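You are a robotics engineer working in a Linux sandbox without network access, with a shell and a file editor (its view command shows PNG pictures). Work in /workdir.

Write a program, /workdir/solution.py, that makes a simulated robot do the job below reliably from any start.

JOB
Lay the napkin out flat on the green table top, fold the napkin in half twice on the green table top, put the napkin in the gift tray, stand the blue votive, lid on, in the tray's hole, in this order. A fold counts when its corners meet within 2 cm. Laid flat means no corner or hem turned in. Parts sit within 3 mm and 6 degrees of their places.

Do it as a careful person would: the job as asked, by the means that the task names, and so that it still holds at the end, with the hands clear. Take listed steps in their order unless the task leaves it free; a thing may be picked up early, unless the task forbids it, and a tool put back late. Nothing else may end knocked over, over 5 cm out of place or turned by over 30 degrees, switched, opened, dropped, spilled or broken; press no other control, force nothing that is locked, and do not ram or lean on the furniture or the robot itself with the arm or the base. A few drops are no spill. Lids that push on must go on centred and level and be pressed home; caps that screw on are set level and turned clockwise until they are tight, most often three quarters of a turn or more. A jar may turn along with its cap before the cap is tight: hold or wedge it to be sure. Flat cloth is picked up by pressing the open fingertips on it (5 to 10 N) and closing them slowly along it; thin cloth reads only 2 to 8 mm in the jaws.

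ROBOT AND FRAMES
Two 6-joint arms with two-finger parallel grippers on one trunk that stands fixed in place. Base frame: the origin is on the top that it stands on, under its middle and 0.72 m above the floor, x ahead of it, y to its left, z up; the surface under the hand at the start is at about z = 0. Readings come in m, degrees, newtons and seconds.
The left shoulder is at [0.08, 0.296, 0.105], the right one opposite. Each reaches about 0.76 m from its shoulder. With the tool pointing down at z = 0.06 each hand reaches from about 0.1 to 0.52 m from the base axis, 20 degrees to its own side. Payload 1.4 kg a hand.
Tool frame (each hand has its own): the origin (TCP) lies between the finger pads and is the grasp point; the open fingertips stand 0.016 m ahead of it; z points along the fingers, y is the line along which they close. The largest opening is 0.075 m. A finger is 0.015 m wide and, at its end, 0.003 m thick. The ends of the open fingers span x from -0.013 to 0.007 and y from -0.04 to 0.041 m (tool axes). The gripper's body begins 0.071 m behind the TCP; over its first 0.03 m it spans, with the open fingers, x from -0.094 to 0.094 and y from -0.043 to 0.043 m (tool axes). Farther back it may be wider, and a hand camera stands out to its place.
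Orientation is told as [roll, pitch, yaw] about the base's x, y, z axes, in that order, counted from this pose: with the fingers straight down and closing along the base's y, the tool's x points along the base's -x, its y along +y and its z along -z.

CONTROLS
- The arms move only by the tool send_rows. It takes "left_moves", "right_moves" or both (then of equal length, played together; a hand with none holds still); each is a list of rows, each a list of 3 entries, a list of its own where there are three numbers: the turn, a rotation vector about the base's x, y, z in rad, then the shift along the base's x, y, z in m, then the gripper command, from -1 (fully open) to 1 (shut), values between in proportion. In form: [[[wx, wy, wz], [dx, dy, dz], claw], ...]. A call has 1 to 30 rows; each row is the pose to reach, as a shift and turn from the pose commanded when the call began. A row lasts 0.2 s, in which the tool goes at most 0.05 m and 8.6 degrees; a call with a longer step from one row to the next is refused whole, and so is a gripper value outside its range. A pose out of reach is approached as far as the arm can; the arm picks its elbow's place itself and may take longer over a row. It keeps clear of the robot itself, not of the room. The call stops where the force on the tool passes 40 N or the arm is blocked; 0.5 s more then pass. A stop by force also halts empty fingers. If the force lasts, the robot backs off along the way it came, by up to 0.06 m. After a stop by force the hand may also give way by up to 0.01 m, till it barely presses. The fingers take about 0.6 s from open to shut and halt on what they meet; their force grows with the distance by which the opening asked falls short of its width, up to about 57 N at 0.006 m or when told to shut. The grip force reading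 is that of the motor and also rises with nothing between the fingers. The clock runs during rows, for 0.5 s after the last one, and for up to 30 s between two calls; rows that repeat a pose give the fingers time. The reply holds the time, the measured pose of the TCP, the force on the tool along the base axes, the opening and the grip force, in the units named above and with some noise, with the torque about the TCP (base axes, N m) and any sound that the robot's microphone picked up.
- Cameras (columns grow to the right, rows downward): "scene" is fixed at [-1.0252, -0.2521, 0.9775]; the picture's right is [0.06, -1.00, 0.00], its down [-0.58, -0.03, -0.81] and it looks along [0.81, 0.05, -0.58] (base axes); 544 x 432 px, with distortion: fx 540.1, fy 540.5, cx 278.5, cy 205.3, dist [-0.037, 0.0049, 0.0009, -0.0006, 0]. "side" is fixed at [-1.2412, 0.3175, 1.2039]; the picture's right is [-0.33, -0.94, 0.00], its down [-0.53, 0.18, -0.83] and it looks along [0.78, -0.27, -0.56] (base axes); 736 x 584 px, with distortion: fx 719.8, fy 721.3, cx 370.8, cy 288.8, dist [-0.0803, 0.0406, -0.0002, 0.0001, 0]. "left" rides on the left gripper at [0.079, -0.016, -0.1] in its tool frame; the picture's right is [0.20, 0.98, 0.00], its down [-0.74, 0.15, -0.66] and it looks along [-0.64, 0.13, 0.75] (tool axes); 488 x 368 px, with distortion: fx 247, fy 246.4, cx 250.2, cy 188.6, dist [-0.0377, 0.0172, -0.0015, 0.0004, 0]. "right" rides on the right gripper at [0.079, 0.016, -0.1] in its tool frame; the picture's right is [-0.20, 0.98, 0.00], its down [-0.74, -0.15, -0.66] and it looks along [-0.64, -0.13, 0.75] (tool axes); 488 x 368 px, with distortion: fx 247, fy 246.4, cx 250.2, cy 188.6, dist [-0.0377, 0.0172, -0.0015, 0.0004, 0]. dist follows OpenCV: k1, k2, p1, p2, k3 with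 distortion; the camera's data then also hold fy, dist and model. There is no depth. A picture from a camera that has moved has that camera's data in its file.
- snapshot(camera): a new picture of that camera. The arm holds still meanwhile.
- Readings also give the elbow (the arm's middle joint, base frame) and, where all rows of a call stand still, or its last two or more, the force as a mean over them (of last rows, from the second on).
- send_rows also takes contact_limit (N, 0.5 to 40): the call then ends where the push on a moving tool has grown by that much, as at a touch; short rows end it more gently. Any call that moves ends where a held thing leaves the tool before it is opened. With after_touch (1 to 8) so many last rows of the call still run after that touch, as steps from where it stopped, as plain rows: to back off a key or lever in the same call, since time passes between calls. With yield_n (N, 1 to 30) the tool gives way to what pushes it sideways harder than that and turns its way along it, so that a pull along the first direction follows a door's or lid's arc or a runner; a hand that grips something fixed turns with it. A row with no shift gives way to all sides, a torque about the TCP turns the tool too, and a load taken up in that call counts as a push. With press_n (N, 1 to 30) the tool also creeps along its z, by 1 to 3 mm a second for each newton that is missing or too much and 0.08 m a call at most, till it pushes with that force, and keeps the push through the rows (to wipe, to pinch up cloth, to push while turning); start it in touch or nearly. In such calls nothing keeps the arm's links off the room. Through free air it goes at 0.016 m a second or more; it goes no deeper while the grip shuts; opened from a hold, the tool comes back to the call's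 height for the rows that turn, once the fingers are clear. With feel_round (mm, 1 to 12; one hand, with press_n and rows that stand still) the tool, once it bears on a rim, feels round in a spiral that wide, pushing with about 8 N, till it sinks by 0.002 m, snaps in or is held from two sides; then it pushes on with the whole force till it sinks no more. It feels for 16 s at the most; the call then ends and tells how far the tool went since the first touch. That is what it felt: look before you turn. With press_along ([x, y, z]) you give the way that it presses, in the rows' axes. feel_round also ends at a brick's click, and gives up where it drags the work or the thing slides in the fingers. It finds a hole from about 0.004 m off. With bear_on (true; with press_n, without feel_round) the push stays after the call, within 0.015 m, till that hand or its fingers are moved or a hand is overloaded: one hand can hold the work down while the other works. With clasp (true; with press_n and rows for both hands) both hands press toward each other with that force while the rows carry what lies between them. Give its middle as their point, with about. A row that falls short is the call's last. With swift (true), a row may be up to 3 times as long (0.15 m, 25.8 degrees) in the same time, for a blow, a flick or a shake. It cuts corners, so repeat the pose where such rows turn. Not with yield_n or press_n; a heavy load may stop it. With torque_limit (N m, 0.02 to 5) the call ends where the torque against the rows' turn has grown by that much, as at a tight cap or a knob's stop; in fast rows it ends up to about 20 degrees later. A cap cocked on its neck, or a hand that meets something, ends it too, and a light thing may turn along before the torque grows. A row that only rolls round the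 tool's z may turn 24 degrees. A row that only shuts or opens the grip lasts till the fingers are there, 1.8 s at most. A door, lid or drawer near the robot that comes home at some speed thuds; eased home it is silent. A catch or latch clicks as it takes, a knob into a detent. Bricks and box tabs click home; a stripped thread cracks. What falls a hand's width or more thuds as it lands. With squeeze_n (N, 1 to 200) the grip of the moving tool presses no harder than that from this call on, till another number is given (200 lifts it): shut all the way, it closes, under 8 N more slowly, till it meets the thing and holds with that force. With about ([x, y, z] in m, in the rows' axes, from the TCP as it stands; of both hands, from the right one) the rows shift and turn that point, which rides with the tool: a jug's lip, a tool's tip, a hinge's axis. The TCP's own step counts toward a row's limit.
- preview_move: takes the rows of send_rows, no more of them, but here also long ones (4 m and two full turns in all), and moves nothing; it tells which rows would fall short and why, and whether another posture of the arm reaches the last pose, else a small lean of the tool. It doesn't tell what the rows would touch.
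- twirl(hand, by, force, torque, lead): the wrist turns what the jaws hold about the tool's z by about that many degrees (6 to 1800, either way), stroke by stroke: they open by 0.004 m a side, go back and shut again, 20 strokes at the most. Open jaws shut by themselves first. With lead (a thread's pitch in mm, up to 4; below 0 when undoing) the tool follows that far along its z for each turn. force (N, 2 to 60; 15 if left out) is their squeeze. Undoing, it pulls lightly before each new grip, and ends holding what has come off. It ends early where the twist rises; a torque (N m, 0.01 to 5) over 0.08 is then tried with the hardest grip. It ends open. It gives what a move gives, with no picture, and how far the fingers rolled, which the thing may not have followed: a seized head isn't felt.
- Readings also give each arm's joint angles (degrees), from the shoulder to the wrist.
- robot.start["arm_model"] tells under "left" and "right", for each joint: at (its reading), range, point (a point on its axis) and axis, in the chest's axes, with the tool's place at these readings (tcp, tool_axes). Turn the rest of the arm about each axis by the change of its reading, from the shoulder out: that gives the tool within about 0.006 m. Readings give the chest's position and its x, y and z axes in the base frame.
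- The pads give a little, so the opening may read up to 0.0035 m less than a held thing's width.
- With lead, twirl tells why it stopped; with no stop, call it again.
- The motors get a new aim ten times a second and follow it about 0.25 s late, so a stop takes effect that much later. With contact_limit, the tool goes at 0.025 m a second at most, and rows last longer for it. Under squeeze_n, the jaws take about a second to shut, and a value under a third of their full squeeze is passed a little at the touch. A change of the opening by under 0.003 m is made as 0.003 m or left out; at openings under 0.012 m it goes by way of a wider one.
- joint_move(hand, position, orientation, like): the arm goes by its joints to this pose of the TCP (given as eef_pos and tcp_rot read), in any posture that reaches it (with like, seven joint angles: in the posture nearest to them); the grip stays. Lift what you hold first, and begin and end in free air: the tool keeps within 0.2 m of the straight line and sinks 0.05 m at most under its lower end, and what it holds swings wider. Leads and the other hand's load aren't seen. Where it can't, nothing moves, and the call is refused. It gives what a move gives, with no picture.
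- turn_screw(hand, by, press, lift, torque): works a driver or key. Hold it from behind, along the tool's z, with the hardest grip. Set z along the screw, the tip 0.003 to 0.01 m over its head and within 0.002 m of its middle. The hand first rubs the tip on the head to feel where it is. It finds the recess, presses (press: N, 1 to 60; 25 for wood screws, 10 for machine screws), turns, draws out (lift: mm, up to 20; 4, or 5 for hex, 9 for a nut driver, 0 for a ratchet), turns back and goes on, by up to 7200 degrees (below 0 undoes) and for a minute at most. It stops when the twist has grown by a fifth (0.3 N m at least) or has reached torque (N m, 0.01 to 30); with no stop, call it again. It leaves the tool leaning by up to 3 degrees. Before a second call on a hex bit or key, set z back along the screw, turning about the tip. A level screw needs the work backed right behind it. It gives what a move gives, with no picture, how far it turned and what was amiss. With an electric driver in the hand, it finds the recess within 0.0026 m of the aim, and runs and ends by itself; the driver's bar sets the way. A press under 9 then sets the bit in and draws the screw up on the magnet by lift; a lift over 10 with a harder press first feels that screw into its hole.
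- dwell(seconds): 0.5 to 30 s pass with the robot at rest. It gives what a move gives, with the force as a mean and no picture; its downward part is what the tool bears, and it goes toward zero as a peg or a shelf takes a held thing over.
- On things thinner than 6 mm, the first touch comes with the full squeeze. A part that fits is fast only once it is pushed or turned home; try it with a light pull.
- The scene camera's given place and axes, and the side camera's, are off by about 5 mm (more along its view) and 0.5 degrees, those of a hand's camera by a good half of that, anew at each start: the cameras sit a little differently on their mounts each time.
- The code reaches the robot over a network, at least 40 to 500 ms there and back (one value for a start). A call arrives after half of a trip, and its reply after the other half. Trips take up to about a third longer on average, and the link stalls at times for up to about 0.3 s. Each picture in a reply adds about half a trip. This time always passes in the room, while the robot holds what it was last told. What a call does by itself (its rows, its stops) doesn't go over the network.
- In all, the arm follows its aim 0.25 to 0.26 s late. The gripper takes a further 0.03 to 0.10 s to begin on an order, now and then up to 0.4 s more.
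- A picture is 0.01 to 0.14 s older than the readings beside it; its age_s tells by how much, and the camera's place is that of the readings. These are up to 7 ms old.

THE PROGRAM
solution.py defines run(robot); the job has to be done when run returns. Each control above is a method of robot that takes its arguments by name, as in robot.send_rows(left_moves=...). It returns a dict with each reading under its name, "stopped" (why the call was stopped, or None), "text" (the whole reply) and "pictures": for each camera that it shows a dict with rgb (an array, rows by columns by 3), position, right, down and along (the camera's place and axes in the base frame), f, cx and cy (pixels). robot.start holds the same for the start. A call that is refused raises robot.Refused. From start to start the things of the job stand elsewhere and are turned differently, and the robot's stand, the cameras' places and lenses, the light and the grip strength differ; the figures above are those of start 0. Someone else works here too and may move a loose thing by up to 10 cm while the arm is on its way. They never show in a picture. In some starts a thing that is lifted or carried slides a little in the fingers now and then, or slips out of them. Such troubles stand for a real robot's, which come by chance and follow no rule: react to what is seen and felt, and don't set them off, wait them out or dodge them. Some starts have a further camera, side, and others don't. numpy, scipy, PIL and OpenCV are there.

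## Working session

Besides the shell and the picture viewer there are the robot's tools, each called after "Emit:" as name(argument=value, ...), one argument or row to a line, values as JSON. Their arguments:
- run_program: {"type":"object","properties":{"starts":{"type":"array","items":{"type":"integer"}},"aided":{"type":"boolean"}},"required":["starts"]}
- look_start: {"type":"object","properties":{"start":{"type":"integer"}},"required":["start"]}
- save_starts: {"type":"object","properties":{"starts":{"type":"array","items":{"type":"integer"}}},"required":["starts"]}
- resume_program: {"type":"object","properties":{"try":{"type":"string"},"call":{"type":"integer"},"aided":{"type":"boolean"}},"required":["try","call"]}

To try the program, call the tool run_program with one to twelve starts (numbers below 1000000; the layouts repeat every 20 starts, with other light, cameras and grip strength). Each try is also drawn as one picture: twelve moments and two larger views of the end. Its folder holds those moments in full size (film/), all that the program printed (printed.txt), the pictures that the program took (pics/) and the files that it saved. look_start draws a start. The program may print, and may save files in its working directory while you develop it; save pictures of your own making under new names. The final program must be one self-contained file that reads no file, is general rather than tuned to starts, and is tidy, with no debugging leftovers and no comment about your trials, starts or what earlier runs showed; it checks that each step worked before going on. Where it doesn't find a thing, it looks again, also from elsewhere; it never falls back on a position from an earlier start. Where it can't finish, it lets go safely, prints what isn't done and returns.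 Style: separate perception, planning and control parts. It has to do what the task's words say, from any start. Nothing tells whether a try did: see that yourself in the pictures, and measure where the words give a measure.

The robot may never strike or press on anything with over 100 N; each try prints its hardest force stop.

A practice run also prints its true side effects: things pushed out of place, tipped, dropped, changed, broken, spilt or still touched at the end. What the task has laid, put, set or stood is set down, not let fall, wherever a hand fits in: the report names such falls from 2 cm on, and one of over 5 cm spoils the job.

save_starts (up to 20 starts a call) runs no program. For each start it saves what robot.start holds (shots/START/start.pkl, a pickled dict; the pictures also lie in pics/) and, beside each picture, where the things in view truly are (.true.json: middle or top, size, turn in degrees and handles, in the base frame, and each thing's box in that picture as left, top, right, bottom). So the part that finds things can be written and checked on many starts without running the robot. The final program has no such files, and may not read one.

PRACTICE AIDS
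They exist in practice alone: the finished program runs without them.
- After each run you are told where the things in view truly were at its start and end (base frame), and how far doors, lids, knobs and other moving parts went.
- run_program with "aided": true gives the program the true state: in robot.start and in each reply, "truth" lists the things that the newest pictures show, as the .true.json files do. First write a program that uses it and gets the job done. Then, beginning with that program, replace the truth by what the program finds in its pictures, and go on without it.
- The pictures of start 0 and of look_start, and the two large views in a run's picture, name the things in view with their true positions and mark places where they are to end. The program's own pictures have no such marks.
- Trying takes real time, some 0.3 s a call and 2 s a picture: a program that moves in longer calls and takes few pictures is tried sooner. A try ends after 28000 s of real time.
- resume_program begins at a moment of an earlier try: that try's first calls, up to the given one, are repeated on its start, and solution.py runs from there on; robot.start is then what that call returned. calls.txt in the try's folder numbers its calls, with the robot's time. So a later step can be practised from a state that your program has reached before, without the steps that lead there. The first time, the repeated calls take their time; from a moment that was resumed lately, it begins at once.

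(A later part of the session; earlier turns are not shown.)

```bash
cd /workdir; cat src/m_hands.py
```

```text
class Hands:
    """What the hands do with cloth."""

    PINCH_PRESS, RELEASE_PRESS, SQUEEZE = 7, 3, 52
    THINNEST, TIGHT = 0.0004, 0.0045       # openings: with any cloth, and with all layers clamped

    def __init__(self, motion, eyes):
        self.motion, self.eyes = motion, eyes

    def park(self, hand, aside=0.12, roll=0.0):
        """Takes the hand out of the other one's way, to that far outside its own foot."""
        motion, arm = self.motion, self.motion.arms[hand]
        point = at_height(arm.chain.foot + [0.15, SIGN[hand] * aside], 0.15)
        motion.travel({hand: arm.reach(point, arm.easy_axes(point, arm.facing(point) + roll)[None])[0][0]}, FULL_OPENING)

    def holds_cloth(self, *hands):
        return all(self.THINNEST < self.motion.reading(h, "opening") < 0.02 for h in hands)

    def through(self, stages, **options):
        """Takes both hands through the stages; returns whether they got there with the cloth."""
        return (not self.motion.go({h: [stage[h] for stage in stages] for h in HANDS}, slack=0.06, **options)
                and self.holds_cloth(*HANDS))

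    def press(self, moves, force, speed=0.18, **options):
        """Sets the fingers on the table just below them and plays the moves, keeping up their push."""
        motion = self.motion
        paths = motion.plan(moves, speed, least_rows=3)[0]
        motion.play({h: [(motion.aimed_joints(h), motion.opening[h])] * 5 + path for h, path in paths.items()},
                    rest=1, press_n=force, press_along=[0, 0, -1], **options)

    def hover(self, pinches):
        """Brings the open hands above their pinches."""
        postures, neighbour = {}, None
        for hand, pinch in pinches.items():
            arm = self.motion.arms[hand]
            q, reached = arm.reach(at_height(pinch.place, 0.004), pinch.axes[None])
            postures[hand], miss = arm.follow(at_height(pinch.place, 0.07), pinch.axes, q[0], neighbour)
            neighbour = arm.balls(postures[hand])
            if not reached[0] or miss > 0.02:
                return False
        return not self.motion.travel(postures, FULL_OPENING, floor=0.06)

    def look_again(self, hand, pinch, napkin):
        """Aims the pinch anew from close by. Returns whether the cloth is still where it was."""
        view = self.eyes.picture(hand)
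        if pinch.corner:
            corners = ClothView(view, pinch.corner.point, 0.08, self.eyes.open_table).corners()
            offsets = [c.point - pinch.corner.point for c in corners if c.score > 0.6 * pinch.corner.score]
            offset = min(offsets, key=np.linalg.norm, default=np.ones(2))
            if np.linalg.norm(offset) < 0.012:
                pinch.place = pinch.place + offset
                return True
        return not napkin.has_moved(view, 0.018 if napkin.area < 0.8 * SIDE ** 2 else 0.007)

    def come_down(self, pinches, napkin):
        """Brings the open fingers down onto the cloth. With a map of the napkin, the hands look first."""
        if not self.hover(pinches) or napkin and not all(self.look_again(h, p, napkin) for h, p in pinches.items()):
            return False
        return self.touch_down(pinches)

    def touch_down(self, pinches):
        return not self.motion.go({h: [Move(tip_over(p.place, z, p.axes), p.axes, p.opening) for z in (0.02, 0.006)]
                                   for h, p in pinches.items()}, speed=0.12, least_rows=2)

    def pinch(self, pinches, napkin=None):
        """Pinches up the cloth; returns whether all the hands hold it. A hand that comes up empty tries again."""
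        motion = self.motion
        down = self.come_down(pinches, napkin)
        for tries_left in (2, 1, 0):
            if not down:
                break
            self.press({h: [Move(motion.aim(h)[0] + at_height(p.gather, 0.0) * share, opening=p.opening * (1 - share))
                            for share in (0.5, 1.0)] for h, p in pinches.items()}, self.PINCH_PRESS, squeeze_n=self.SQUEEZE)
            pinches = {h: p.bolder() for h, p in pinches.items() if not self.holds_cloth(h)}
            if not pinches:
                return True
            if tries_left:
                motion.go({h: Move(motion.aim(h)[0] + UP * 0.018, opening=0.02) for h in pinches}, least_rows=3)
                down = self.touch_down(pinches)
        return False

    def unpinch(self, pinches, wider=0.014):
        """Undoes pinches on the table, the fingers wiping the cloth back to where they took it from."""
        motion = self.motion
        self.press({h: [Move(motion.aim(h)[0] - at_height(p.gather, 0.0) * share * (1 + wider / p.opening),
                             opening=(p.opening + wider) * share) for share in (0.4, 0.7, 1.0)] for h, p in pinches.items()},
                   self.RELEASE_PRESS)

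    def put_down(self, pinches):
        """Lowers whatever the hands hold to the table and lets go."""
        motion = self.motion
        shut = {h: p for h, p in pinches.items() if motion.opening[h] < 0.02}
        aims = {h: motion.aim(h) for h in shut}
        if any(point[2] > 0.02 for point, _ in aims.values()):
            middle = np.mean([point for point, _ in aims.values()], axis=0)
            shift = np.array([np.clip(middle[0] - middle[2], 0.14, 0.28) - middle[0], 0.0])
            motion.go({h: Move.easy(motion.arms[h], at_height(point[:2] + shift, 0.012), yaw_of(axes)) for h, (point, axes) in aims.items()},
                      slack=0.06)
            motion.go({h: Move(opening=Hold.OPENING) for h in shut}, least_rows=3)
        elif shut:
            self.unpinch(shut, wider=0.004)

    def draw_out(self, hand):
        """Hangs the cloth from the one hand that holds it, draws it across the middle of the table and lets go."""
        motion, (point, axes) = self.motion, self.motion.aim(hand)
        way = [at_height(point, max(point[2], 0.12))]
        way += [[0.22, SIGN[hand] * y, z] for y, z in ((-0.14, 0.4), (0.0, 0.2), (0.13, 0.04), (0.17, 0.012))]
        if motion.go({hand: [Move.easy(motion.arms[hand], place, yaw_of(axes)) for place in way]}, speed=0.22, slack=0.06):
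            return False
        return not motion.go({hand: Move(opening=Hold.OPENING)}, least_rows=3)

    def streak(self, hand, pinch, napkin):
        """Draws the cloth out from one pinch."""
        self.park(OTHER[hand])
        done = self.pinch({hand: pinch}, napkin) and self.draw_out(hand)
        self.put_down({hand: pinch})
        return done

    def spread(self, spread, napkin):
        """Hangs the cloth from two pinches, draws it taut and lays it down. If a hand loses it, the other draws it out."""
        if self.pinch(spread.carry.take, napkin):
            hang = Hang(spread, self.motion.arms, {h: self.motion.aim(h) for h in HANDS})
            if self.hang_up(hang) and self.lay_down(hang):
                self.unpinch(spread.carry.lay)
                return True
            for hand in HANDS:
                if self.holds_cloth(hand) and not self.holds_cloth(OTHER[hand]) and self.motion.aim(hand)[0][2] > 0.06:
                    self.park(OTHER[hand])
                    self.draw_out(hand)
        self.put_down(spread.carry.take)
        return False

    def gap(self):
        return float(np.linalg.norm((self.motion.tip("left")[0] - self.motion.tip("right")[0])[:2]))

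    def hang_up(self, hang):
        """Lifts the cloth and draws it taut; returns whether it hangs so."""
        if not self.through(hang.lift(), speed=0.2):
            return False
        self.through([hang.stretched()], contact_limit=7)
        hang.gap = np.clip(self.gap() - 0.003, hang.gap, hang.widest)
        return self.holds_cloth(*HANDS)

    def lay_down(self, hang):
        """Shakes the cloth out, lets it come to rest and lays it down."""
        stages, speeds = zip(*hang.lay())
        return (self.through(hang.shake() + [hang.ready()], speed=[0.5] * 6 + [0.15], rest=5)
                and self.through(stages, speed=speeds))

    def pinch_layers(self, hand, pinch, tilted, napkin):
        """Pinches up two layers. Their loop has a flat top that would keep the jaws apart,
        so it is laid over by tilting the hand before they shut."""
        motion = self.motion
        if not self.come_down({hand: pinch}, napkin):
            return False
        self.press({hand: [Move(opening=opening) for opening in (0.6 * pinch.opening, 0.011)]}, self.PINCH_PRESS + 1)
        place = motion.aim(hand)[0]
        leaning = Move(at_height(place - 0.004 * tilted[:, 2], 0.0095), tilted)
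        for _ in range(3):
            motion.go({hand: [Move(at_height(place, 0.005), pinch.axes), Move(opening=0.014), leaning, Move(opening=0.0)]},
                      squeeze_n=self.SQUEEZE)
            if motion.reading(hand, "opening") < self.TIGHT:
                break
        return self.holds_cloth(hand) and not motion.go({hand: Move(at_height(place, 0.014))})

    def pinch_in_turn(self, fold, napkin):
        """For pinches too close for two upright hands: the right hand goes first and stays tilted out of the way."""
        tilted = Abreast(fold.centre, fold.line, 0.0, -2, 42, fold.inward).axes("right")
        self.park("left", aside=-0.02, roll=-1.6)
        return self.pinch_layers("right", fold.pinches["right"], tilted, napkin) and self.pinch({"left": fold.pinches["left"]})

    def fold(self, fold, napkin):
        """Makes the fold; returns whether the cloth was held till it lay on the table."""
        motion = self.motion
        if self.pinch_in_turn(fold, napkin) if fold.inward else self.pinch(fold.pinches, napkin):
            lift, lay = ([{h: stage.move(h, fold.gap) for h in HANDS} for stage in stages] for stages in (fold.lift, fold.lay))
            if self.through(lift, speed=0.13, rest=2) and self.through(lay, speed=0.15):
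                back = at_height(-heading(fold.trail), 0.0)
                motion.go({h: Move(motion.aim(h)[0] + 0.012 * back, opening=0.025) for h in HANDS}, least_rows=4)
                motion.go({h: [Move(motion.aim(h)[0] + 0.025 * back + UP * z) for z in (0.003, 0.06)] for h in HANDS}, speed=0.1)
                return True
        self.put_down(fold.pinches)
        return False

    def slide(self, hand, delivery, napkin):
        """Draws the folded napkin along the table under the fingertips."""
        if self.come_down({hand: delivery.slide}, napkin):
            end = delivery.slide_end
            self.press({hand: Move(at_height(end.point, self.motion.aim(hand)[0][2]), end.axes)}, self.RELEASE_PRESS, speed=0.07)

    def deliver(self, hand, delivery, napkin, tray, find_tray):
        """Draws the folded napkin into the tray, which `find_tray` finds again on the way."""
        motion = self.motion
        if self.pinch({hand: delivery.pinch}, napkin) and not motion.go({hand: delivery.approach(tray)}, speed=0.15, rest=1):
            tray = find_tray()
            if self.holds_cloth(hand) and not motion.go({hand: delivery.entry(tray)}, speed=0.15):
                turned = yaw_of(motion.aim(hand)[1]) - delivery.yaw
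                gather = turn(UP * turned)[:2, :2] @ delivery.pinch.gather
                self.unpinch({hand: Pinch(motion.aim(hand)[0], None, delivery.OPENING, gather)}, wider=0.004)
                return True
        self.put_down({hand: delivery.pinch})
        return False
```

```bash
cd /workdir; cat src/k_foldplan.py src/p_job.py
```

```text
class Abreast:
    """Both hands on a line through `centre`, the left one ahead in the direction `line`, each closing across it.
    They lean `apart` (left, right), and `tilt` (left, right) makes the fingers point to the right of the line.
    With their cameras turned `inward`, hands that differ in tilt can be close together without leaning apart."""

    def __init__(self, centre, line, z, apart=0.0, tilt=0.0, inward=False):
        self.centre, self.line, self.z, self.inward = np.array(centre), line, z, inward
        self.apart, self.tilt = (dict(zip(HANDS, np.radians(np.broadcast_to(x, 2)))) for x in (apart, tilt))

    def axes(self, hand):
        along = at_height(heading(self.line), 0.0)
        yaw = self.line - np.pi * ((hand == "left") != self.inward)
        return turn(-self.tilt[hand] * along) @ turn(SIGN[hand] * self.apart[hand] * np.cross(UP, along)) @ tool_axes(yaw)

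    def move(self, hand, gap):
        return Move(at_height(self.centre + SIGN[hand] * gap / 2 * heading(self.line), self.z), self.axes(hand))


class Fold:
    """A fold made from the middle: both hands pinch the cloth on the line of the fold and lift it till its two halves
    hang side by side (`lift`), then draw it down onto the table (`lay`). The half on the trailing side ends on top."""

    def __init__(self, places, openings, apart, stretch, inward=False):
        self.centre, self.line = (places["left"] + places["right"]) / 2, bearing(places["left"] - places["right"])
        self.gap, self.inward = np.linalg.norm(places["left"] - places["right"]) + stretch + 0.001, inward
        stand = Abreast(self.centre, self.line, 0.0, apart, 0.0, inward)
        self.pinches = {h: Pinch(places[h], stand.axes(h), opening, SIGN[h] * stretch * heading(self.line))
                        for h, opening in zip(HANDS, openings)}
        self.lift, self.lay, self.trail = [], [], 0.0

    def landing(self, end, trail, heights, apart, tilts):
        """The stages from where the cloth hangs free to where the fold lies at `end`."""
        self.trail = trail
        return [Abreast(end + run * heading(trail), trail + np.pi / 2, z, lean, tilt, self.inward)
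                for run, z, lean, tilt in zip((0.17, 0.137, 0.022, 0.0), heights, apart, tilts)]


def first_fold(corners):
    """For the flat napkin with these corners. The strip is laid with its open side away from the robot."""
    places = {}
    for hand, near, far in (("right", *corners[:2]), ("left", *corners[:1:-1])):
        hidden = SIDE - np.linalg.norm(near - far)       # in ripples, most of them in the near half
        places[hand] = far + unit(near - far) * (SIDE / 2 - 0.003 - 0.25 * hidden)
    across = unit(places["left"] - places["right"])
    fold = Fold({h: places[h] - SIGN[h] * 0.018 * across for h in HANDS}, (0.032, 0.032), 7, 0.007)
    top, *fold.lay = fold.landing(np.array([0.143, 0.0]), 0.0, (0.172, 0.125, 0.025, 0.012), (14, 14, 7, 4), (32, 26, 3, -2))
    fold.lift = [Abreast(fold.centre, fold.line, z, apart, tilt) for z, apart, tilt in ((0.1, 10, 0), (0.172, 14, 12))] + [top]
    return fold


def second_fold(corners):
    """For the strip with these corners. The right hand takes its open side, and the fold is laid toward the right."""
    near, far = corners[::3].mean(0), corners[1:3].mean(0)
    across = unit(near - far)
    fold = Fold({"right": far + 0.025 * across, "left": near - 0.016 * across}, (0.032, 0.052), (0, -4), 0.0, inward=True)
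    top, *fold.lay = fold.landing(np.array([0.187, -0.11]), np.radians(86), (0.17, 0.125, 0.027, 0.014), [0] * 4,
                                  ((-8, 32), (-5, 35), (0, 40), (0, 42)))
    fold.lift = [Abreast(fold.centre, fold.line, z, (0, -2), tilts, True) for z, tilts in ((0.09, (-3, 37)), (0.17, (-8, 32)))] + [top]
    return fold


class Delivery:
    """The folded napkin's way into the tray. One hand draws it by the side that faces the tray, low enough for the
    rest to trail: first by pressing on it (`slide`), till the wrist can keep its turn all the way, then in a pinch."""

    OPENING, INSET, OFF_MIDDLE = 0.06, 0.014, 0.012

    def __init__(self, arm, corners, tray):
        self.arm = arm
        middles = (corners + np.roll(corners, -1, 0)) / 2
        side = int(np.argmax(middles @ (tray.place[:2] - corners.mean(0))))
        along = unit(corners[(side + 1) % 4] - corners[side])
        ahead, away = -left_of(along), along * np.sign(along[0])
        self.yaw, self.start = bearing(ahead), middles[side] - self.INSET * ahead
        gather = away * self.OPENING / 2
        self.pinch = Pinch(self.start + self.OFF_MIDDLE * away - gather, tool_axes(self.yaw), self.OPENING, gather)
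        self.slide = None
        if abs(wrap(self.yaw - arm.facing(self.pinch.place))) > np.radians(112):
            way = self._way(tray)
            self.slide = Pinch(self.start, tool_axes(self.yaw + np.pi), self.OPENING)
            self.slide_end = Move(at_height(arm.chain.foot + [0.19, 0.0] - 0.025 * way, 0.0), tool_axes(bearing(-way)))

    def _way(self, tray):
        """The direction in which the napkin goes into the tray."""
        return tray.axes[:2, 0] * np.sign(tray.axes[:2, 0] @ heading(self.yaw))

    def _move(self, xy, z, way):
        outreach = np.linalg.norm(xy - self.arm.chain.foot)
        return Move(at_height(xy, z), tool_axes(bearing(way), way * 2.4 * max(outreach - 0.4, 0.0)))

    def _end(self, tray):
        way = self._way(tray)
        return tray.at(BED_MIDDLE)[:2] + 0.071 * way + self.OFF_MIDDLE * left_of(way) * np.sign(left_of(way)[0]), way

    def approach(self, tray):
        """Along the table to just before the tray."""
        end, way = self._end(tray)
        first = self.pinch.place + self.pinch.gather + 0.025 * heading(self.yaw)
        return [self._move(first, 0.03, heading(self.yaw)), self._move(end - 0.36 * way + [0.02, 0.0], 0.05, way)]

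    def entry(self, tray):
        """Over the rim and down into the compartment."""
        end, way = self._end(tray)
        return [self._move(end - run * way, z, way) for run, z in ((0.278, 0.08), (0.118, 0.08), (0.038, 0.045), (0.0, 0.016))]
class Job:
    """The steps of the job, each checked by looking."""

    ROUNDS, TRIES = 8, 4

    def __init__(self, motion, eyes):
        self.motion, self.eyes = motion, eyes
        self.hands, self.parts = Hands(motion, eyes), Parts(motion, eyes)
        self.tray = self.votive = self.lid = None

    def survey(self, region):
        """Looks at the napkin, which is expected in that region, until its whole outline has been seen."""
        napkin = ClothMap([0.2, 0.0], 0.4, self.eyes.open_table)
        middle = region[:, 1].mean()
        targets = {h: region[SIGN[h] * (region[:, 1] - middle) > -0.03] for h in HANDS}
        for count in range(4):
            for view in self.eyes.look(targets):
                napkin.add(view)
            rim = napkin.unseen_rim()
            if napkin.area < 0.004:
                targets = {h: disc_points([0.2, SIGN[h] * (0.1 + 0.08 * count)], 0.22) for h in HANDS}
            elif len(rim) < 60:
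                break
            else:
                targets = {self.parts.nearest_hand(np.median(rim, axis=0)): rim[::len(rim) // 24]}
        if napkin.area < 0.004:
            raise Unfinished("the napkin was not found")
        return napkin

    def survey_anew(self):
        scene = ClothView(self.eyes.picture("scene"), [0.2, 0.0], 0.4, self.eyes.open_table, z=0.02)
        return self.survey(disc_points(np.median(scene.points[scene.cloth], axis=0) if scene.area > 0.002 else [0.2, 0.0], 0.17))

    @staticmethod
    def lies_flat(napkin):
        box = napkin.quadrangle()
        sides = np.linalg.norm(box - np.roll(box, 1, 0), axis=1)
        corners = [c.point for c in napkin.corners() if c.score > 0.15]
        return (napkin.area > 0.92 * SIDE ** 2 and np.all(np.abs(sides - SIDE) < 0.016) and len(corners) >= 4
                and cdist(box, corners).min(1).max() < 0.016)

    def flatten(self, napkin):
        tried = []
        for _ in range(self.ROUNDS):
            if self.lies_flat(napkin):
                break
            spread = best_spread(napkin, self.motion.arms, tried)
            streak = None if spread else best_streak(napkin, self.motion.arms, tried)
            if spread and self.hands.spread(spread, napkin):
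                napkin, tried = self.survey(spread.region()), [spread.lay.places(min(spread.widest, SIDE))]
            elif streak and self.hands.streak(*streak, napkin):
                napkin, tried = self.survey(disc_points([0.22, 0.0], 0.2)), []
            elif spread or streak:
                tried.append([hold.point for hold in spread.holds] if spread else [streak[1].place])
                napkin = self.survey_anew()
            else:
                raise Unfinished("the napkin is out of reach")
        return napkin

    def fold(self, plan, napkin):
        fold = plan(napkin.quadrangle())
        done = self.hands.fold(fold, napkin)
        end = fold.lay[-1]
        length = np.linalg.norm(fold.pinches["left"].place - fold.pinches["right"].place) + 0.06
        region = np.array([at_height(end.centre + a * length / 2 * heading(end.line) + b * heading(fold.trail), 0.0)
                           for a in np.linspace(-1, 1, 5) for b in (-0.02, 0.07, 0.16)])
        return done, self.survey(region)

    def find_tray(self):
        self.tray = self.parts.search("tray", lambda view: view.tray(), 0.15, self.tray)[0]

    def see_tray(self, view):
        self.tray = view.tray(self.tray) or view.tray() or self.tray
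        return self.tray

    def put_in_tray(self, napkin):
        self.find_tray()
        hand = self.parts.nearest_hand(self.tray.place)
        self.hands.park(OTHER[hand])
        delivery = Delivery(self.motion.arms[hand], napkin.quadrangle(), self.tray)
        if delivery.slide:
            self.hands.slide(hand, delivery, napkin)
            napkin = self.survey(disc_points(delivery.slide_end.point[:2] - 0.065 * heading(delivery.yaw), 0.12))
            self.hands.park(OTHER[hand])
            delivery = Delivery(self.motion.arms[hand], napkin.quadrangle(), self.tray)
        return self.hands.deliver(hand, delivery, napkin, self.tray, lambda: self.see_tray(self.parts.see(hand)))

    def move_part(self, shape, pose, fin_yaw, target, clear, hover, force, home):
        """Takes the lid or the votive and seats it at the place that `target` tells, from a picture or from memory.
        Returns whether it has been let go there."""
        parts, hand = self.parts, self.parts.nearest_hand(pose.place)
        cost, q = part_grip(self.motion.arms[hand], shape, pose, fin_yaw)
        held = parts.take(hand, shape, pose, q) if np.isfinite(cost) else None
        if held is None:
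            return False
        for _ in range(3):
            if parts.carry(hand, shape, held, target(None), clear):
                held, place = parts.lower(hand, shape, held, target, [hover, hover])
                if place is not None and parts.seat(hand, held, place, force, home):
                    parts.let_go(hand, shape)
                    return True
            if not parts.holds(hand, shape):
                break
        parts.set_back(hand, shape, held, pose.place)
        return False

    def lid_seat(self, view):
        found = view and (view.round_thing_near(VOTIVE, self.votive) or view.round_thing(VOTIVE))
        self.votive = found or self.votive
        return self.votive.place + UP * LID_SEAT if found or not view else None

    def hole_floor(self, view):
        hole = view and view.hole(self.see_tray(view))
        return (hole.place if hole else self.tray.at(HOLE_MIDDLE)) + UP * (TRAY_FLOOR - HOLE_MIDDLE[2])

    def put_lid_on(self):
        parts = self.parts
        for _ in range(self.TRIES):
            self.votive = parts.search("votive", lambda view: view.round_thing(VOTIVE), 0.03, self.votive)[0]
            self.lid, view = parts.search("lid", lambda view: view.round_thing(LID), 0.03, self.lid)
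            if self.move_part(LID, self.lid, view.fin_yaw(self.lid), self.lid_seat, 0.088, 0.02, 10, -0.002):
                shut = parts.see(parts.nearest_hand(self.votive.place)).round_thing_near(SHUT_VOTIVE, self.votive)
                if shut:
                    self.votive = shut
                    return
        raise Unfinished("the lid is not on the votive")

    def stand_votive(self):
        parts = self.parts
        for _ in range(self.TRIES):
            self.find_tray()
            self.votive = parts.search("votive", lambda view: view.round_thing(SHUT_VOTIVE), 0.03, self.votive)[0]
            if self.move_part(SHUT_VOTIVE, self.votive, None, self.hole_floor, 0.058, 0.036, 6, 0.005):
                view = parts.see(parts.nearest_hand(self.tray.place))
                place = self.hole_floor(None)
                standing = view.round_thing_near(SHUT_VOTIVE, Pose(place))
                if standing and np.linalg.norm(standing.place - place) < 0.01:
                    return
        raise Unfinished("the votive does not stand in the tray's hole")
```

```bash
cd /workdir; cat src/a_head.py src/c_motion.py src/j_grip.py
```

```text
import itertools

import cv2
import numpy as np
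from scipy import ndimage
from scipy.spatial.distance import cdist
from scipy.spatial.transform import Rotation

HANDS = ("left", "right")
OTHER = {"left": "right", "right": "left"}
SIGN = {"left": 1, "right": -1}
JOINTS = [0, 1, 3, 4, 5, 6]        # the readings list one more joint, which is fixed
TOOL_DOWN = np.diag([-1.0, 1.0, -1.0])
UP = np.array([0.0, 0.0, 1.0])
TIP = np.array([-0.002, 0.0, 0.016])   # middle of the fingertips, tool frame
FINGER_WIDTH = 0.015
FULL_OPENING = 0.075


class Unfinished(Exception):
    """A step of the job could not be done."""


def turn(vector):
    return Rotation.from_rotvec(vector).as_matrix()


def turn_vector(matrix):
    return Rotation.from_matrix(matrix).as_rotvec()


def unit(v):
    v = np.asarray(v, float)
    return v / (np.linalg.norm(v) + 1e-12)


def heading(angle):
    return np.array([np.cos(angle), np.sin(angle)])


def bearing(v):
    return float(np.arctan2(v[1], v[0]))


def left_of(v):
    return np.array([-v[1], v[0]])


def crossing(a, along_a, b, along_b):
    return a + along_a * np.linalg.solve(np.c_[along_a, along_b], b - a)[0]


def wrap(angle, period=2 * np.pi):
    return (angle + period / 2) % period - period / 2


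def at_height(xy, z):
    return np.array([xy[0], xy[1], z], float)


def tool_axes(yaw, lean=(0.0, 0.0)):
    """Fingers down, turned by yaw, then leant so that they point toward `lean` (its length in rad)."""
    return turn([lean[1], -lean[0], 0.0]) @ turn(UP * yaw) @ TOOL_DOWN


def yaw_of(axes):
    """The yaw of the tool once its lean is taken out."""
    tilt = unit(np.cross(-UP, axes[:, 2])) * np.arccos(np.clip(-axes[2, 2], -1, 1))
    return bearing(-(turn(-tilt) @ axes)[:, 0])


def claw_for(opening):
    return float(np.clip(1.0 - 2.0 * opening / FULL_OPENING, -1.0, 1.0))


def tip_over(xy, z, axes):
    """Where the middle of the fingertips is when their lowest part is above `xy` at height z."""
    return at_height(xy, z) + axes[:, 0] * np.clip(axes[2, 0] / 0.2, -1, 1) * FINGER_WIDTH / 2


class Pose:
    """Where a thing's underside is and how the thing is turned; `fit` is the share of its outline that was seen there."""

    def __init__(self, place, axes=np.eye(3), fit=0.0):
        self.place, self.axes, self.fit = np.array(place, float), axes, fit

    def at(self, points):
        return self.place + np.asarray(points) @ self.axes.T

    def within(self, frame):
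        return Pose(frame.axes.T @ (self.place - frame.place), frame.axes.T @ self.axes, self.fit)

    def carried_by(self, frame):
        return Pose(frame.at(self.place), frame.axes @ self.axes, self.fit)

    @property
    def tilt(self):
        return float(np.arccos(np.clip(self.axes[2, 2], -1, 1)))
class Move:
    """A goal for one hand: fingertip place, tool axes and opening; what is left out stays."""

    def __init__(self, point=None, axes=None, opening=None):
        self.point = None if point is None else np.asarray(point, float)
        self.axes, self.opening = axes, opening

    @classmethod
    def easy(cls, arm, point, yaw):
        """A move to the point with a yaw as near to that one as the wrist allows."""
        point = np.array(point, float)
        facing = arm.facing(point)
        return cls(point, arm.easy_axes(point, facing + np.clip(wrap(yaw - facing), -1.9, 1.9)))


class Motion:
    """Turns goals into rows, sends them and keeps track of what is commanded."""

    ROW_SHIFT, ROW_TURN, CALL_ROWS = 0.046, np.radians(8.2), 30
    SWIFT = 0.25        # above this speed, rows are three times as long

    def __init__(self, robot, model):
        self.robot = robot
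        self.reply = robot.start
        chest = np.array(robot.start["chest position"])
        self.arms = {h: Arm(model[h], chest) for h in HANDS}
        self.commanded = {h: self.read_joints(h) for h in HANDS}
        self.opening = {h: FULL_OPENING for h in HANDS}

    def reading(self, hand, name):
        return np.array(self.reply[f"{hand}_{name}"], float)

    def read_joints(self, hand):
        """The joint readings, refined by the TCP's reading, which has the finer steps."""
        chain = self.arms[hand].chain
        q = np.radians(self.reading(hand, "joint angles")[JOINTS])
        position, _, points, spins, _ = chain.state(q)
        J = np.cross(spins, position - points).T
        return q + J.T @ np.linalg.solve(J @ J.T + 0.005 * np.eye(3), self.reading(hand, "eef_pos") - position)

    def joints(self, hand):
        return self.read_joints(hand) + self.arms[hand].offset

    def aimed_joints(self, hand):
        return self.commanded[hand] + self.arms[hand].offset

    def tip(self, hand):
        return self.arms[hand].tip(self.joints(hand))

    def aim(self, hand):
        return self.arms[hand].tip(self.aimed_joints(hand))

    def balls(self, hand):
        return self.arms[hand].balls(self.aimed_joints(hand))

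    def plan(self, goals, speed=0.18, least_rows=1, start=None):
        """Rows (true joint angles, opening) for each hand along straight legs through its goals,
        and the worst miss on the way. The speed may be given for each leg."""
        goals = {h: g if isinstance(g, list) else [g] for h, g in goals.items()}
        latest = {h: self.aimed_joints(h) for h in HANDS} | (start or {})
        paths = {h: [(latest[h], self.opening[h])] for h in goals}
        wanted = {h: self.arms[h].tip(latest[h]) for h in goals}
        worst = 0.0
        for leg, pace in enumerate(np.broadcast_to(speed, max(len(g) for g in goals.values()))):
            legs, count, stride = {}, least_rows, 3 if pace > self.SWIFT else 1
            for hand, moves in goals.items():
                move = moves[leg] if leg < len(moves) else Move()
                point, axes = wanted[hand]
                end = (point if move.point is None else move.point, axes if move.axes is None else move.axes)
                axes_at, angle = self._swing(self.arms[hand], point, axes, *end)
                opening = paths[hand][-1][1]
                legs[hand] = (point, end[0], axes_at, opening, opening if move.opening is None else move.opening)
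                count = max(count, np.linalg.norm(end[0] - point) / (0.2 * pace), 1.05 * angle / (stride * self.ROW_TURN))
                wanted[hand] = end
            count = int(np.ceil(count - 1e-6))
            for share in np.arange(1, count + 1) / count:
                row = {}
                for hand, (a, b, axes_at, open_a, open_b) in legs.items():
                    neighbour = self.arms[OTHER[hand]].balls(latest[OTHER[hand]])
                    latest[hand], miss = self.arms[hand].follow(a + (b - a) * share, axes_at(share), latest[hand], neighbour)
                    row[hand] = (latest[hand], open_a + (open_b - open_a) * share)
                    worst = max(worst, miss)
                self._append(paths, row, stride)
        return {h: p[1:] for h, p in paths.items()}, worst

    @staticmethod
    def _swing(arm, start, start_axes, end, end_axes):
        """The tool's axes along a leg, turning the way that the wrist's roll allows, and the angle."""
        def split(point, axes):
            tilt = unit(np.cross(-UP, axes[:, 2])) * np.arccos(np.clip(-axes[2, 2], -1, 1))
            facing = arm.facing(point)
            return tilt, facing + wrap(yaw_of(axes) - facing)
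        (tilt_a, yaw_a), (tilt_b, yaw_b) = split(start, start_axes), split(end, end_axes)

        def axes_at(share):
            return turn(tilt_a + (tilt_b - tilt_a) * share) @ tool_axes(yaw_a + (yaw_b - yaw_a) * share)
        return axes_at, float(np.hypot(np.linalg.norm(tilt_b - tilt_a), yaw_b - yaw_a))

    def _append(self, paths, row, stride=1):
        """Adds a row, in as many parts as the limits on one step ask for."""
        for parts in range(1, 200):
            shares = np.linspace(0, 1, parts + 1)
            steps = {h: np.array([paths[h][-1][0] + (q - paths[h][-1][0]) * s for s in shares]) for h, (q, _) in row.items()}
            poses = [self.arms[h].read_pose(steps[h]) for h in row]
            if all(np.linalg.norm(np.diff(p, axis=0), axis=1).max() <= stride * self.ROW_SHIFT
                   and np.linalg.norm(turn_vector(r[1:] @ np.swapaxes(r[:-1], 1, 2)), axis=1).max() <= stride * self.ROW_TURN
                   for p, r in poses):
                break
        for hand, (_, opening) in row.items():
            before = paths[hand][-1][1]
            paths[hand] += list(zip(steps[hand][1:], before + (opening - before) * shares[1:]))

    def play(self, paths, rest=0, slack=0.018, **options):
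        """Sends the rows; returns why they were stopped, or None. The tools may end `slack` off their aims."""
        paths = {h: p + [p[-1]] * rest for h, p in paths.items()}
        for first in range(0, len(next(iter(paths.values()))), self.CALL_ROWS):
            rows, part = {}, {h: p[first:first + self.CALL_ROWS] for h, p in paths.items()}
            for hand, path in part.items():
                arm = self.arms[hand]
                p0, r0 = arm.chain.pose(self.commanded[hand])
                poses = [(*arm.read_pose(q), opening) for q, opening in path]
                rows[f"{hand}_moves"] = [[turn_vector(r @ r0.T).tolist(), (p - p0).tolist(), claw_for(opening)]
                                         for p, r, opening in poses]
            self.reply = self.robot.send_rows(**rows, **options)
            stopped = self.reply["stopped"]
            for hand, path in part.items():
                self.commanded[hand] = path[-1][0] - self.arms[hand].offset
                self.opening[hand] = path[-1][1]
                if "press_n" not in options and not stopped and self._astray(hand) > slack:
                    stopped = "fell short"
                if self.reply["stopped"] or "out of reach" in self.reply["text"]:
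                    self.commanded[hand] = self.read_joints(hand)
                elif "press_n" in options:
                    self._keep_height(hand)
            if stopped:
                return stopped
        return None

    def _keep_height(self, hand):
        """A press leaves the command at the height where the tool has come to bear."""
        arm, (point, axes) = self.arms[hand], self.aim(hand)
        q = arm.follow(at_height(point, self.tip(hand)[0][2]), axes, self.aimed_joints(hand), None)[0]
        self.commanded[hand] = q - arm.offset

    def _astray(self, hand):
        (point, axes), (aim, aim_axes) = self.tip(hand), self.aim(hand)
        return max(np.linalg.norm(point - aim), 0.18 * np.linalg.norm(turn_vector(axes @ aim_axes.T)))

    def go(self, goals, speed=0.18, least_rows=1, **options):
        """Moves the fingertips along straight legs."""
        paths, miss = self.plan(goals, speed, least_rows)
        if np.max(speed) > self.SWIFT:
            options["swift"] = True
        return "out of reach" if miss > options.get("slack", 0.015) else self.play(paths, **options)

    def travel(self, postures, opening=None, floor=0.085):
        """Moves hands through free air to postures, by a new way if they are held up. Returns why they did not get there."""
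        for berths in ((0.035, 0.012), (0.05, 0.035, 0.012)):
            stopped = self._travel(postures, opening, floor, berths)
            self.commanded.update({h: self.read_joints(h) for h in postures if self._astray(h) > 0.006})
            if stopped != "fell short":
                break
        return stopped

    def _travel(self, postures, opening, floor, berths):
        """The hands rise first if they are low, and move at the same time where that is safe."""
        low = {h: Move(at_height(self.aim(h)[0], floor + 0.01)) for h in postures if self.aim(h)[0][2] < floor}
        rises = self.plan(low, speed=0.22)[0] if low else {}
        latest = {h: rises[h][-1][0] if h in rises else self.aimed_joints(h) for h in HANDS}
        for berth, order in itertools.product(berths, itertools.permutations(postures)):
            paths = self._in_turn(order, dict(latest), postures, opening, floor, berth)
            if paths:
                break
        else:
            return "no way"
        if len(paths) == 2:
            (first, lead), (second, follow) = paths.items()
            for delay in range(0, len(lead) + 2, 2):
                paths = self._padded({first: lead, second: follow[:1] * delay + follow})
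                q, others = (np.array([row[0] for row in paths[h]]) for h in (first, second))
                room = self.arms[first].room_beside(q, self.arms[second].balls(others))
                if room.min() > min(room[0], room[-1], berth) - 0.003:
                    break
        count = len(next(iter(rises.values()), []))
        return self.play({h: rises.get(h, path[:1] * count) + path[1:] for h, path in paths.items()}, rest=1)

    def _in_turn(self, order, latest, postures, opening, floor, berth):
        """The rows by which the hands reach their postures one after the other; None if there is no way."""
        paths = {h: [(latest[h], self.opening[h])] for h in order}
        for hand in order:
            neighbour = self.arms[OTHER[hand]].balls(latest[OTHER[hand]])
            route = self.arms[hand].route(latest[hand], postures[hand], neighbour, floor, berth)
            if route is None:
                return None
            for via in route:
                self._append(paths, {hand: (via, self.opening[hand] if opening is None else opening)})
            latest[hand] = postures[hand]
        return paths

    @staticmethod
    def _padded(paths):
        count = max(len(path) for path in paths.values())
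        return {h: path + path[-1:] * (count - len(path)) for h, path in paths.items()}
YAWS = np.radians(np.arange(0, 360, 15))


class Pinch:
    """How a hand pinches up cloth: it comes down at `place` and shifts by `gather` while it shuts.
    `corner` is the corner of the cloth that it is aimed at, if any."""

    def __init__(self, place, axes, opening, gather=(0.0, 0.0), corner=None):
        self.place, self.axes, self.opening = np.array(place[:2]), axes, opening
        self.gather, self.corner = np.array(gather), corner

    def bolder(self):
        """The same pinch, wider and farther into the cloth."""
        return Pinch(self.place + 0.3 * self.gather, self.axes, self.opening + 0.007, self.gather)


class Hold:
    """A place to pinch the cloth: the point where two edges meet, and the direction half way between them.
    The cloth will be pulled taut from there along `line`; `care` tells how much it matters to close along that."""

    OPENING = 0.036

    def __init__(self, point, inward, line, care=0.0, margin=0.014, corner=None):
        self.point, self.inward, self.line = np.array(point[:2]), inward, line
        self.care, self.margin, self.corner = care, margin, corner
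        self.normals = np.array([heading(inward - np.pi / 4), heading(inward + np.pi / 4)])

    @classmethod
    def at_corner(cls, corner, side):
        return cls(corner.point, bearing(corner.inward), bearing(corner.sides[side]), 2.5, 0.009, corner)

    def moved(self, point, angle):
        return Hold(point, self.inward + angle, self.line + angle, 0.0, self.margin)

    def gather(self, yaw):
        """How the hand moves while it shuts, so that neither finger pulls at the rest of the cloth."""
        closing = np.stack([-np.sin(yaw), np.cos(yaw)], -1)
        return self.OPENING / 2 * np.abs(closing @ self.normals.T) @ self.normals

    def open_place(self, yaw):
        return self.point + self.margin * self.normals.sum(0) + self.gather(yaw)

    def pinch(self, axes):
        yaw = yaw_of(axes)
        return Pinch(self.open_place(yaw), axes, self.OPENING, self.gather(yaw), self.corner)


class Grips:
    """The postures in which a hand has both fingertips on the table at a hold, cheapest first."""

    LEANS = np.radians([0, 8, -8, 16, -16, 24, -24, 31, -31, 38, -38, 45, -45])
    OFF_FOOT = 0.163

    def __init__(self, arm, hold):
        self.yaws = YAWS + hold.line
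        index, leans = (x.ravel() for x in np.meshgrid(np.arange(len(YAWS)), self.LEANS))
        axes = turn(self.yaws[index, None] * UP) @ TOOL_DOWN @ turn(leans[:, None] * [0.0, 1.0, 0.0])
        places = hold.open_place(self.yaws[index])
        q, reached = arm.reach(np.c_[places, np.full(len(index), 0.004)], axes)
        clearance = arm.clearance(q, None)
        costs = (leans / np.radians(28)) ** 2 + hold.care * np.cos(YAWS[index]) ** 2
        costs += 0.3 * (q[:, 5] / np.radians(100)) ** 4 + 40 * np.maximum(0.01 - clearance, 0)
        reached &= np.linalg.norm(places - 0.06 * axes[:, :2, 2] - arm.chain.foot, axis=1) > self.OFF_FOOT
        order = [i for i in np.argsort(costs) if reached[i] and clearance[i] > 0.001]
        self.q, self.axes, self.index, self.costs = q[order], axes[order], index[order], costs[order]


def paired_grips(arms, grips):
    """For each two yaws (left, right): the least cost of grips that leave room between the arms, and these grips."""
    left, right, count = grips["left"], grips["right"], len(YAWS)
    costs, choice = np.full((count, count), np.inf), np.zeros((count, count, 2), int)
    if len(left.q) and len(right.q):
        radii, a, b = arms["left"].chain.ball_radius, arms["left"].balls(left.q), arms["right"].balls(right.q)
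        apart = cdist(a.reshape(-1, 3), b.reshape(-1, 3)).reshape(len(a), len(radii), len(b), len(radii))
        room = (apart - radii[:, None, None] - radii).min((1, 3)) - Arm.NEIGHBOUR_MARGIN - 0.02
        total = np.where(room > 0, left.costs[:, None] + right.costs + 15 * np.maximum(0.02 - room, 0), np.inf)
        i, j = np.unravel_index(np.argsort(-total, axis=None), total.shape)
        costs[left.index[i], right.index[j]], choice[left.index[i], right.index[j]] = total[i, j], np.c_[i, j]
    return costs, choice


class Carry:
    """Pinches that take the cloth at `holds` and lay it down at `goals`, each hand turning with it.
    `cost` is infinite if there are none."""

    TWIST_COST = 0.4        # for a hand that turns one step more or less than the cloth

    def __init__(self, arms, holds, goals):
        self.turns = {h: goals[h].line - holds[h].line for h in HANDS}
        take, lay = ({h: Grips(arms[h], places[h]) for h in HANDS} for places in (holds, goals))
        (take_costs, take_choice), (lay_costs, lay_choice) = paired_grips(arms, take), paired_grips(arms, lay)
        for axis, hand in enumerate(HANDS):
            start, end = arms[hand].facing(holds[hand].point), arms[hand].facing(goals[hand].point)
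            wound_up = np.abs(wrap(take[hand].yaws - start) + self.turns[hand] + start - end) > np.radians(170)
            np.moveaxis(take_costs, axis, 0)[wound_up] = np.inf
        twists = list(itertools.product((0, -1, 1, -2, 2), repeat=2))
        totals = np.array([take_costs + np.roll(lay_costs, np.negative(t), (0, 1)) + self.TWIST_COST * np.dot(t, t)
                           for t in twists])
        twist, *first = np.unravel_index(np.argmin(totals), totals.shape)
        self.cost = float(totals.min())
        if np.isfinite(self.cost):
            last = (np.array(first) + twists[twist]) % len(YAWS)
            self.take = {h: holds[h].pinch(take[h].axes[i]) for h, i in zip(HANDS, take_choice[tuple(first)])}
            self.lay = {h: goals[h].pinch(lay[h].axes[i]) for h, i in zip(HANDS, lay_choice[tuple(last)])}
```

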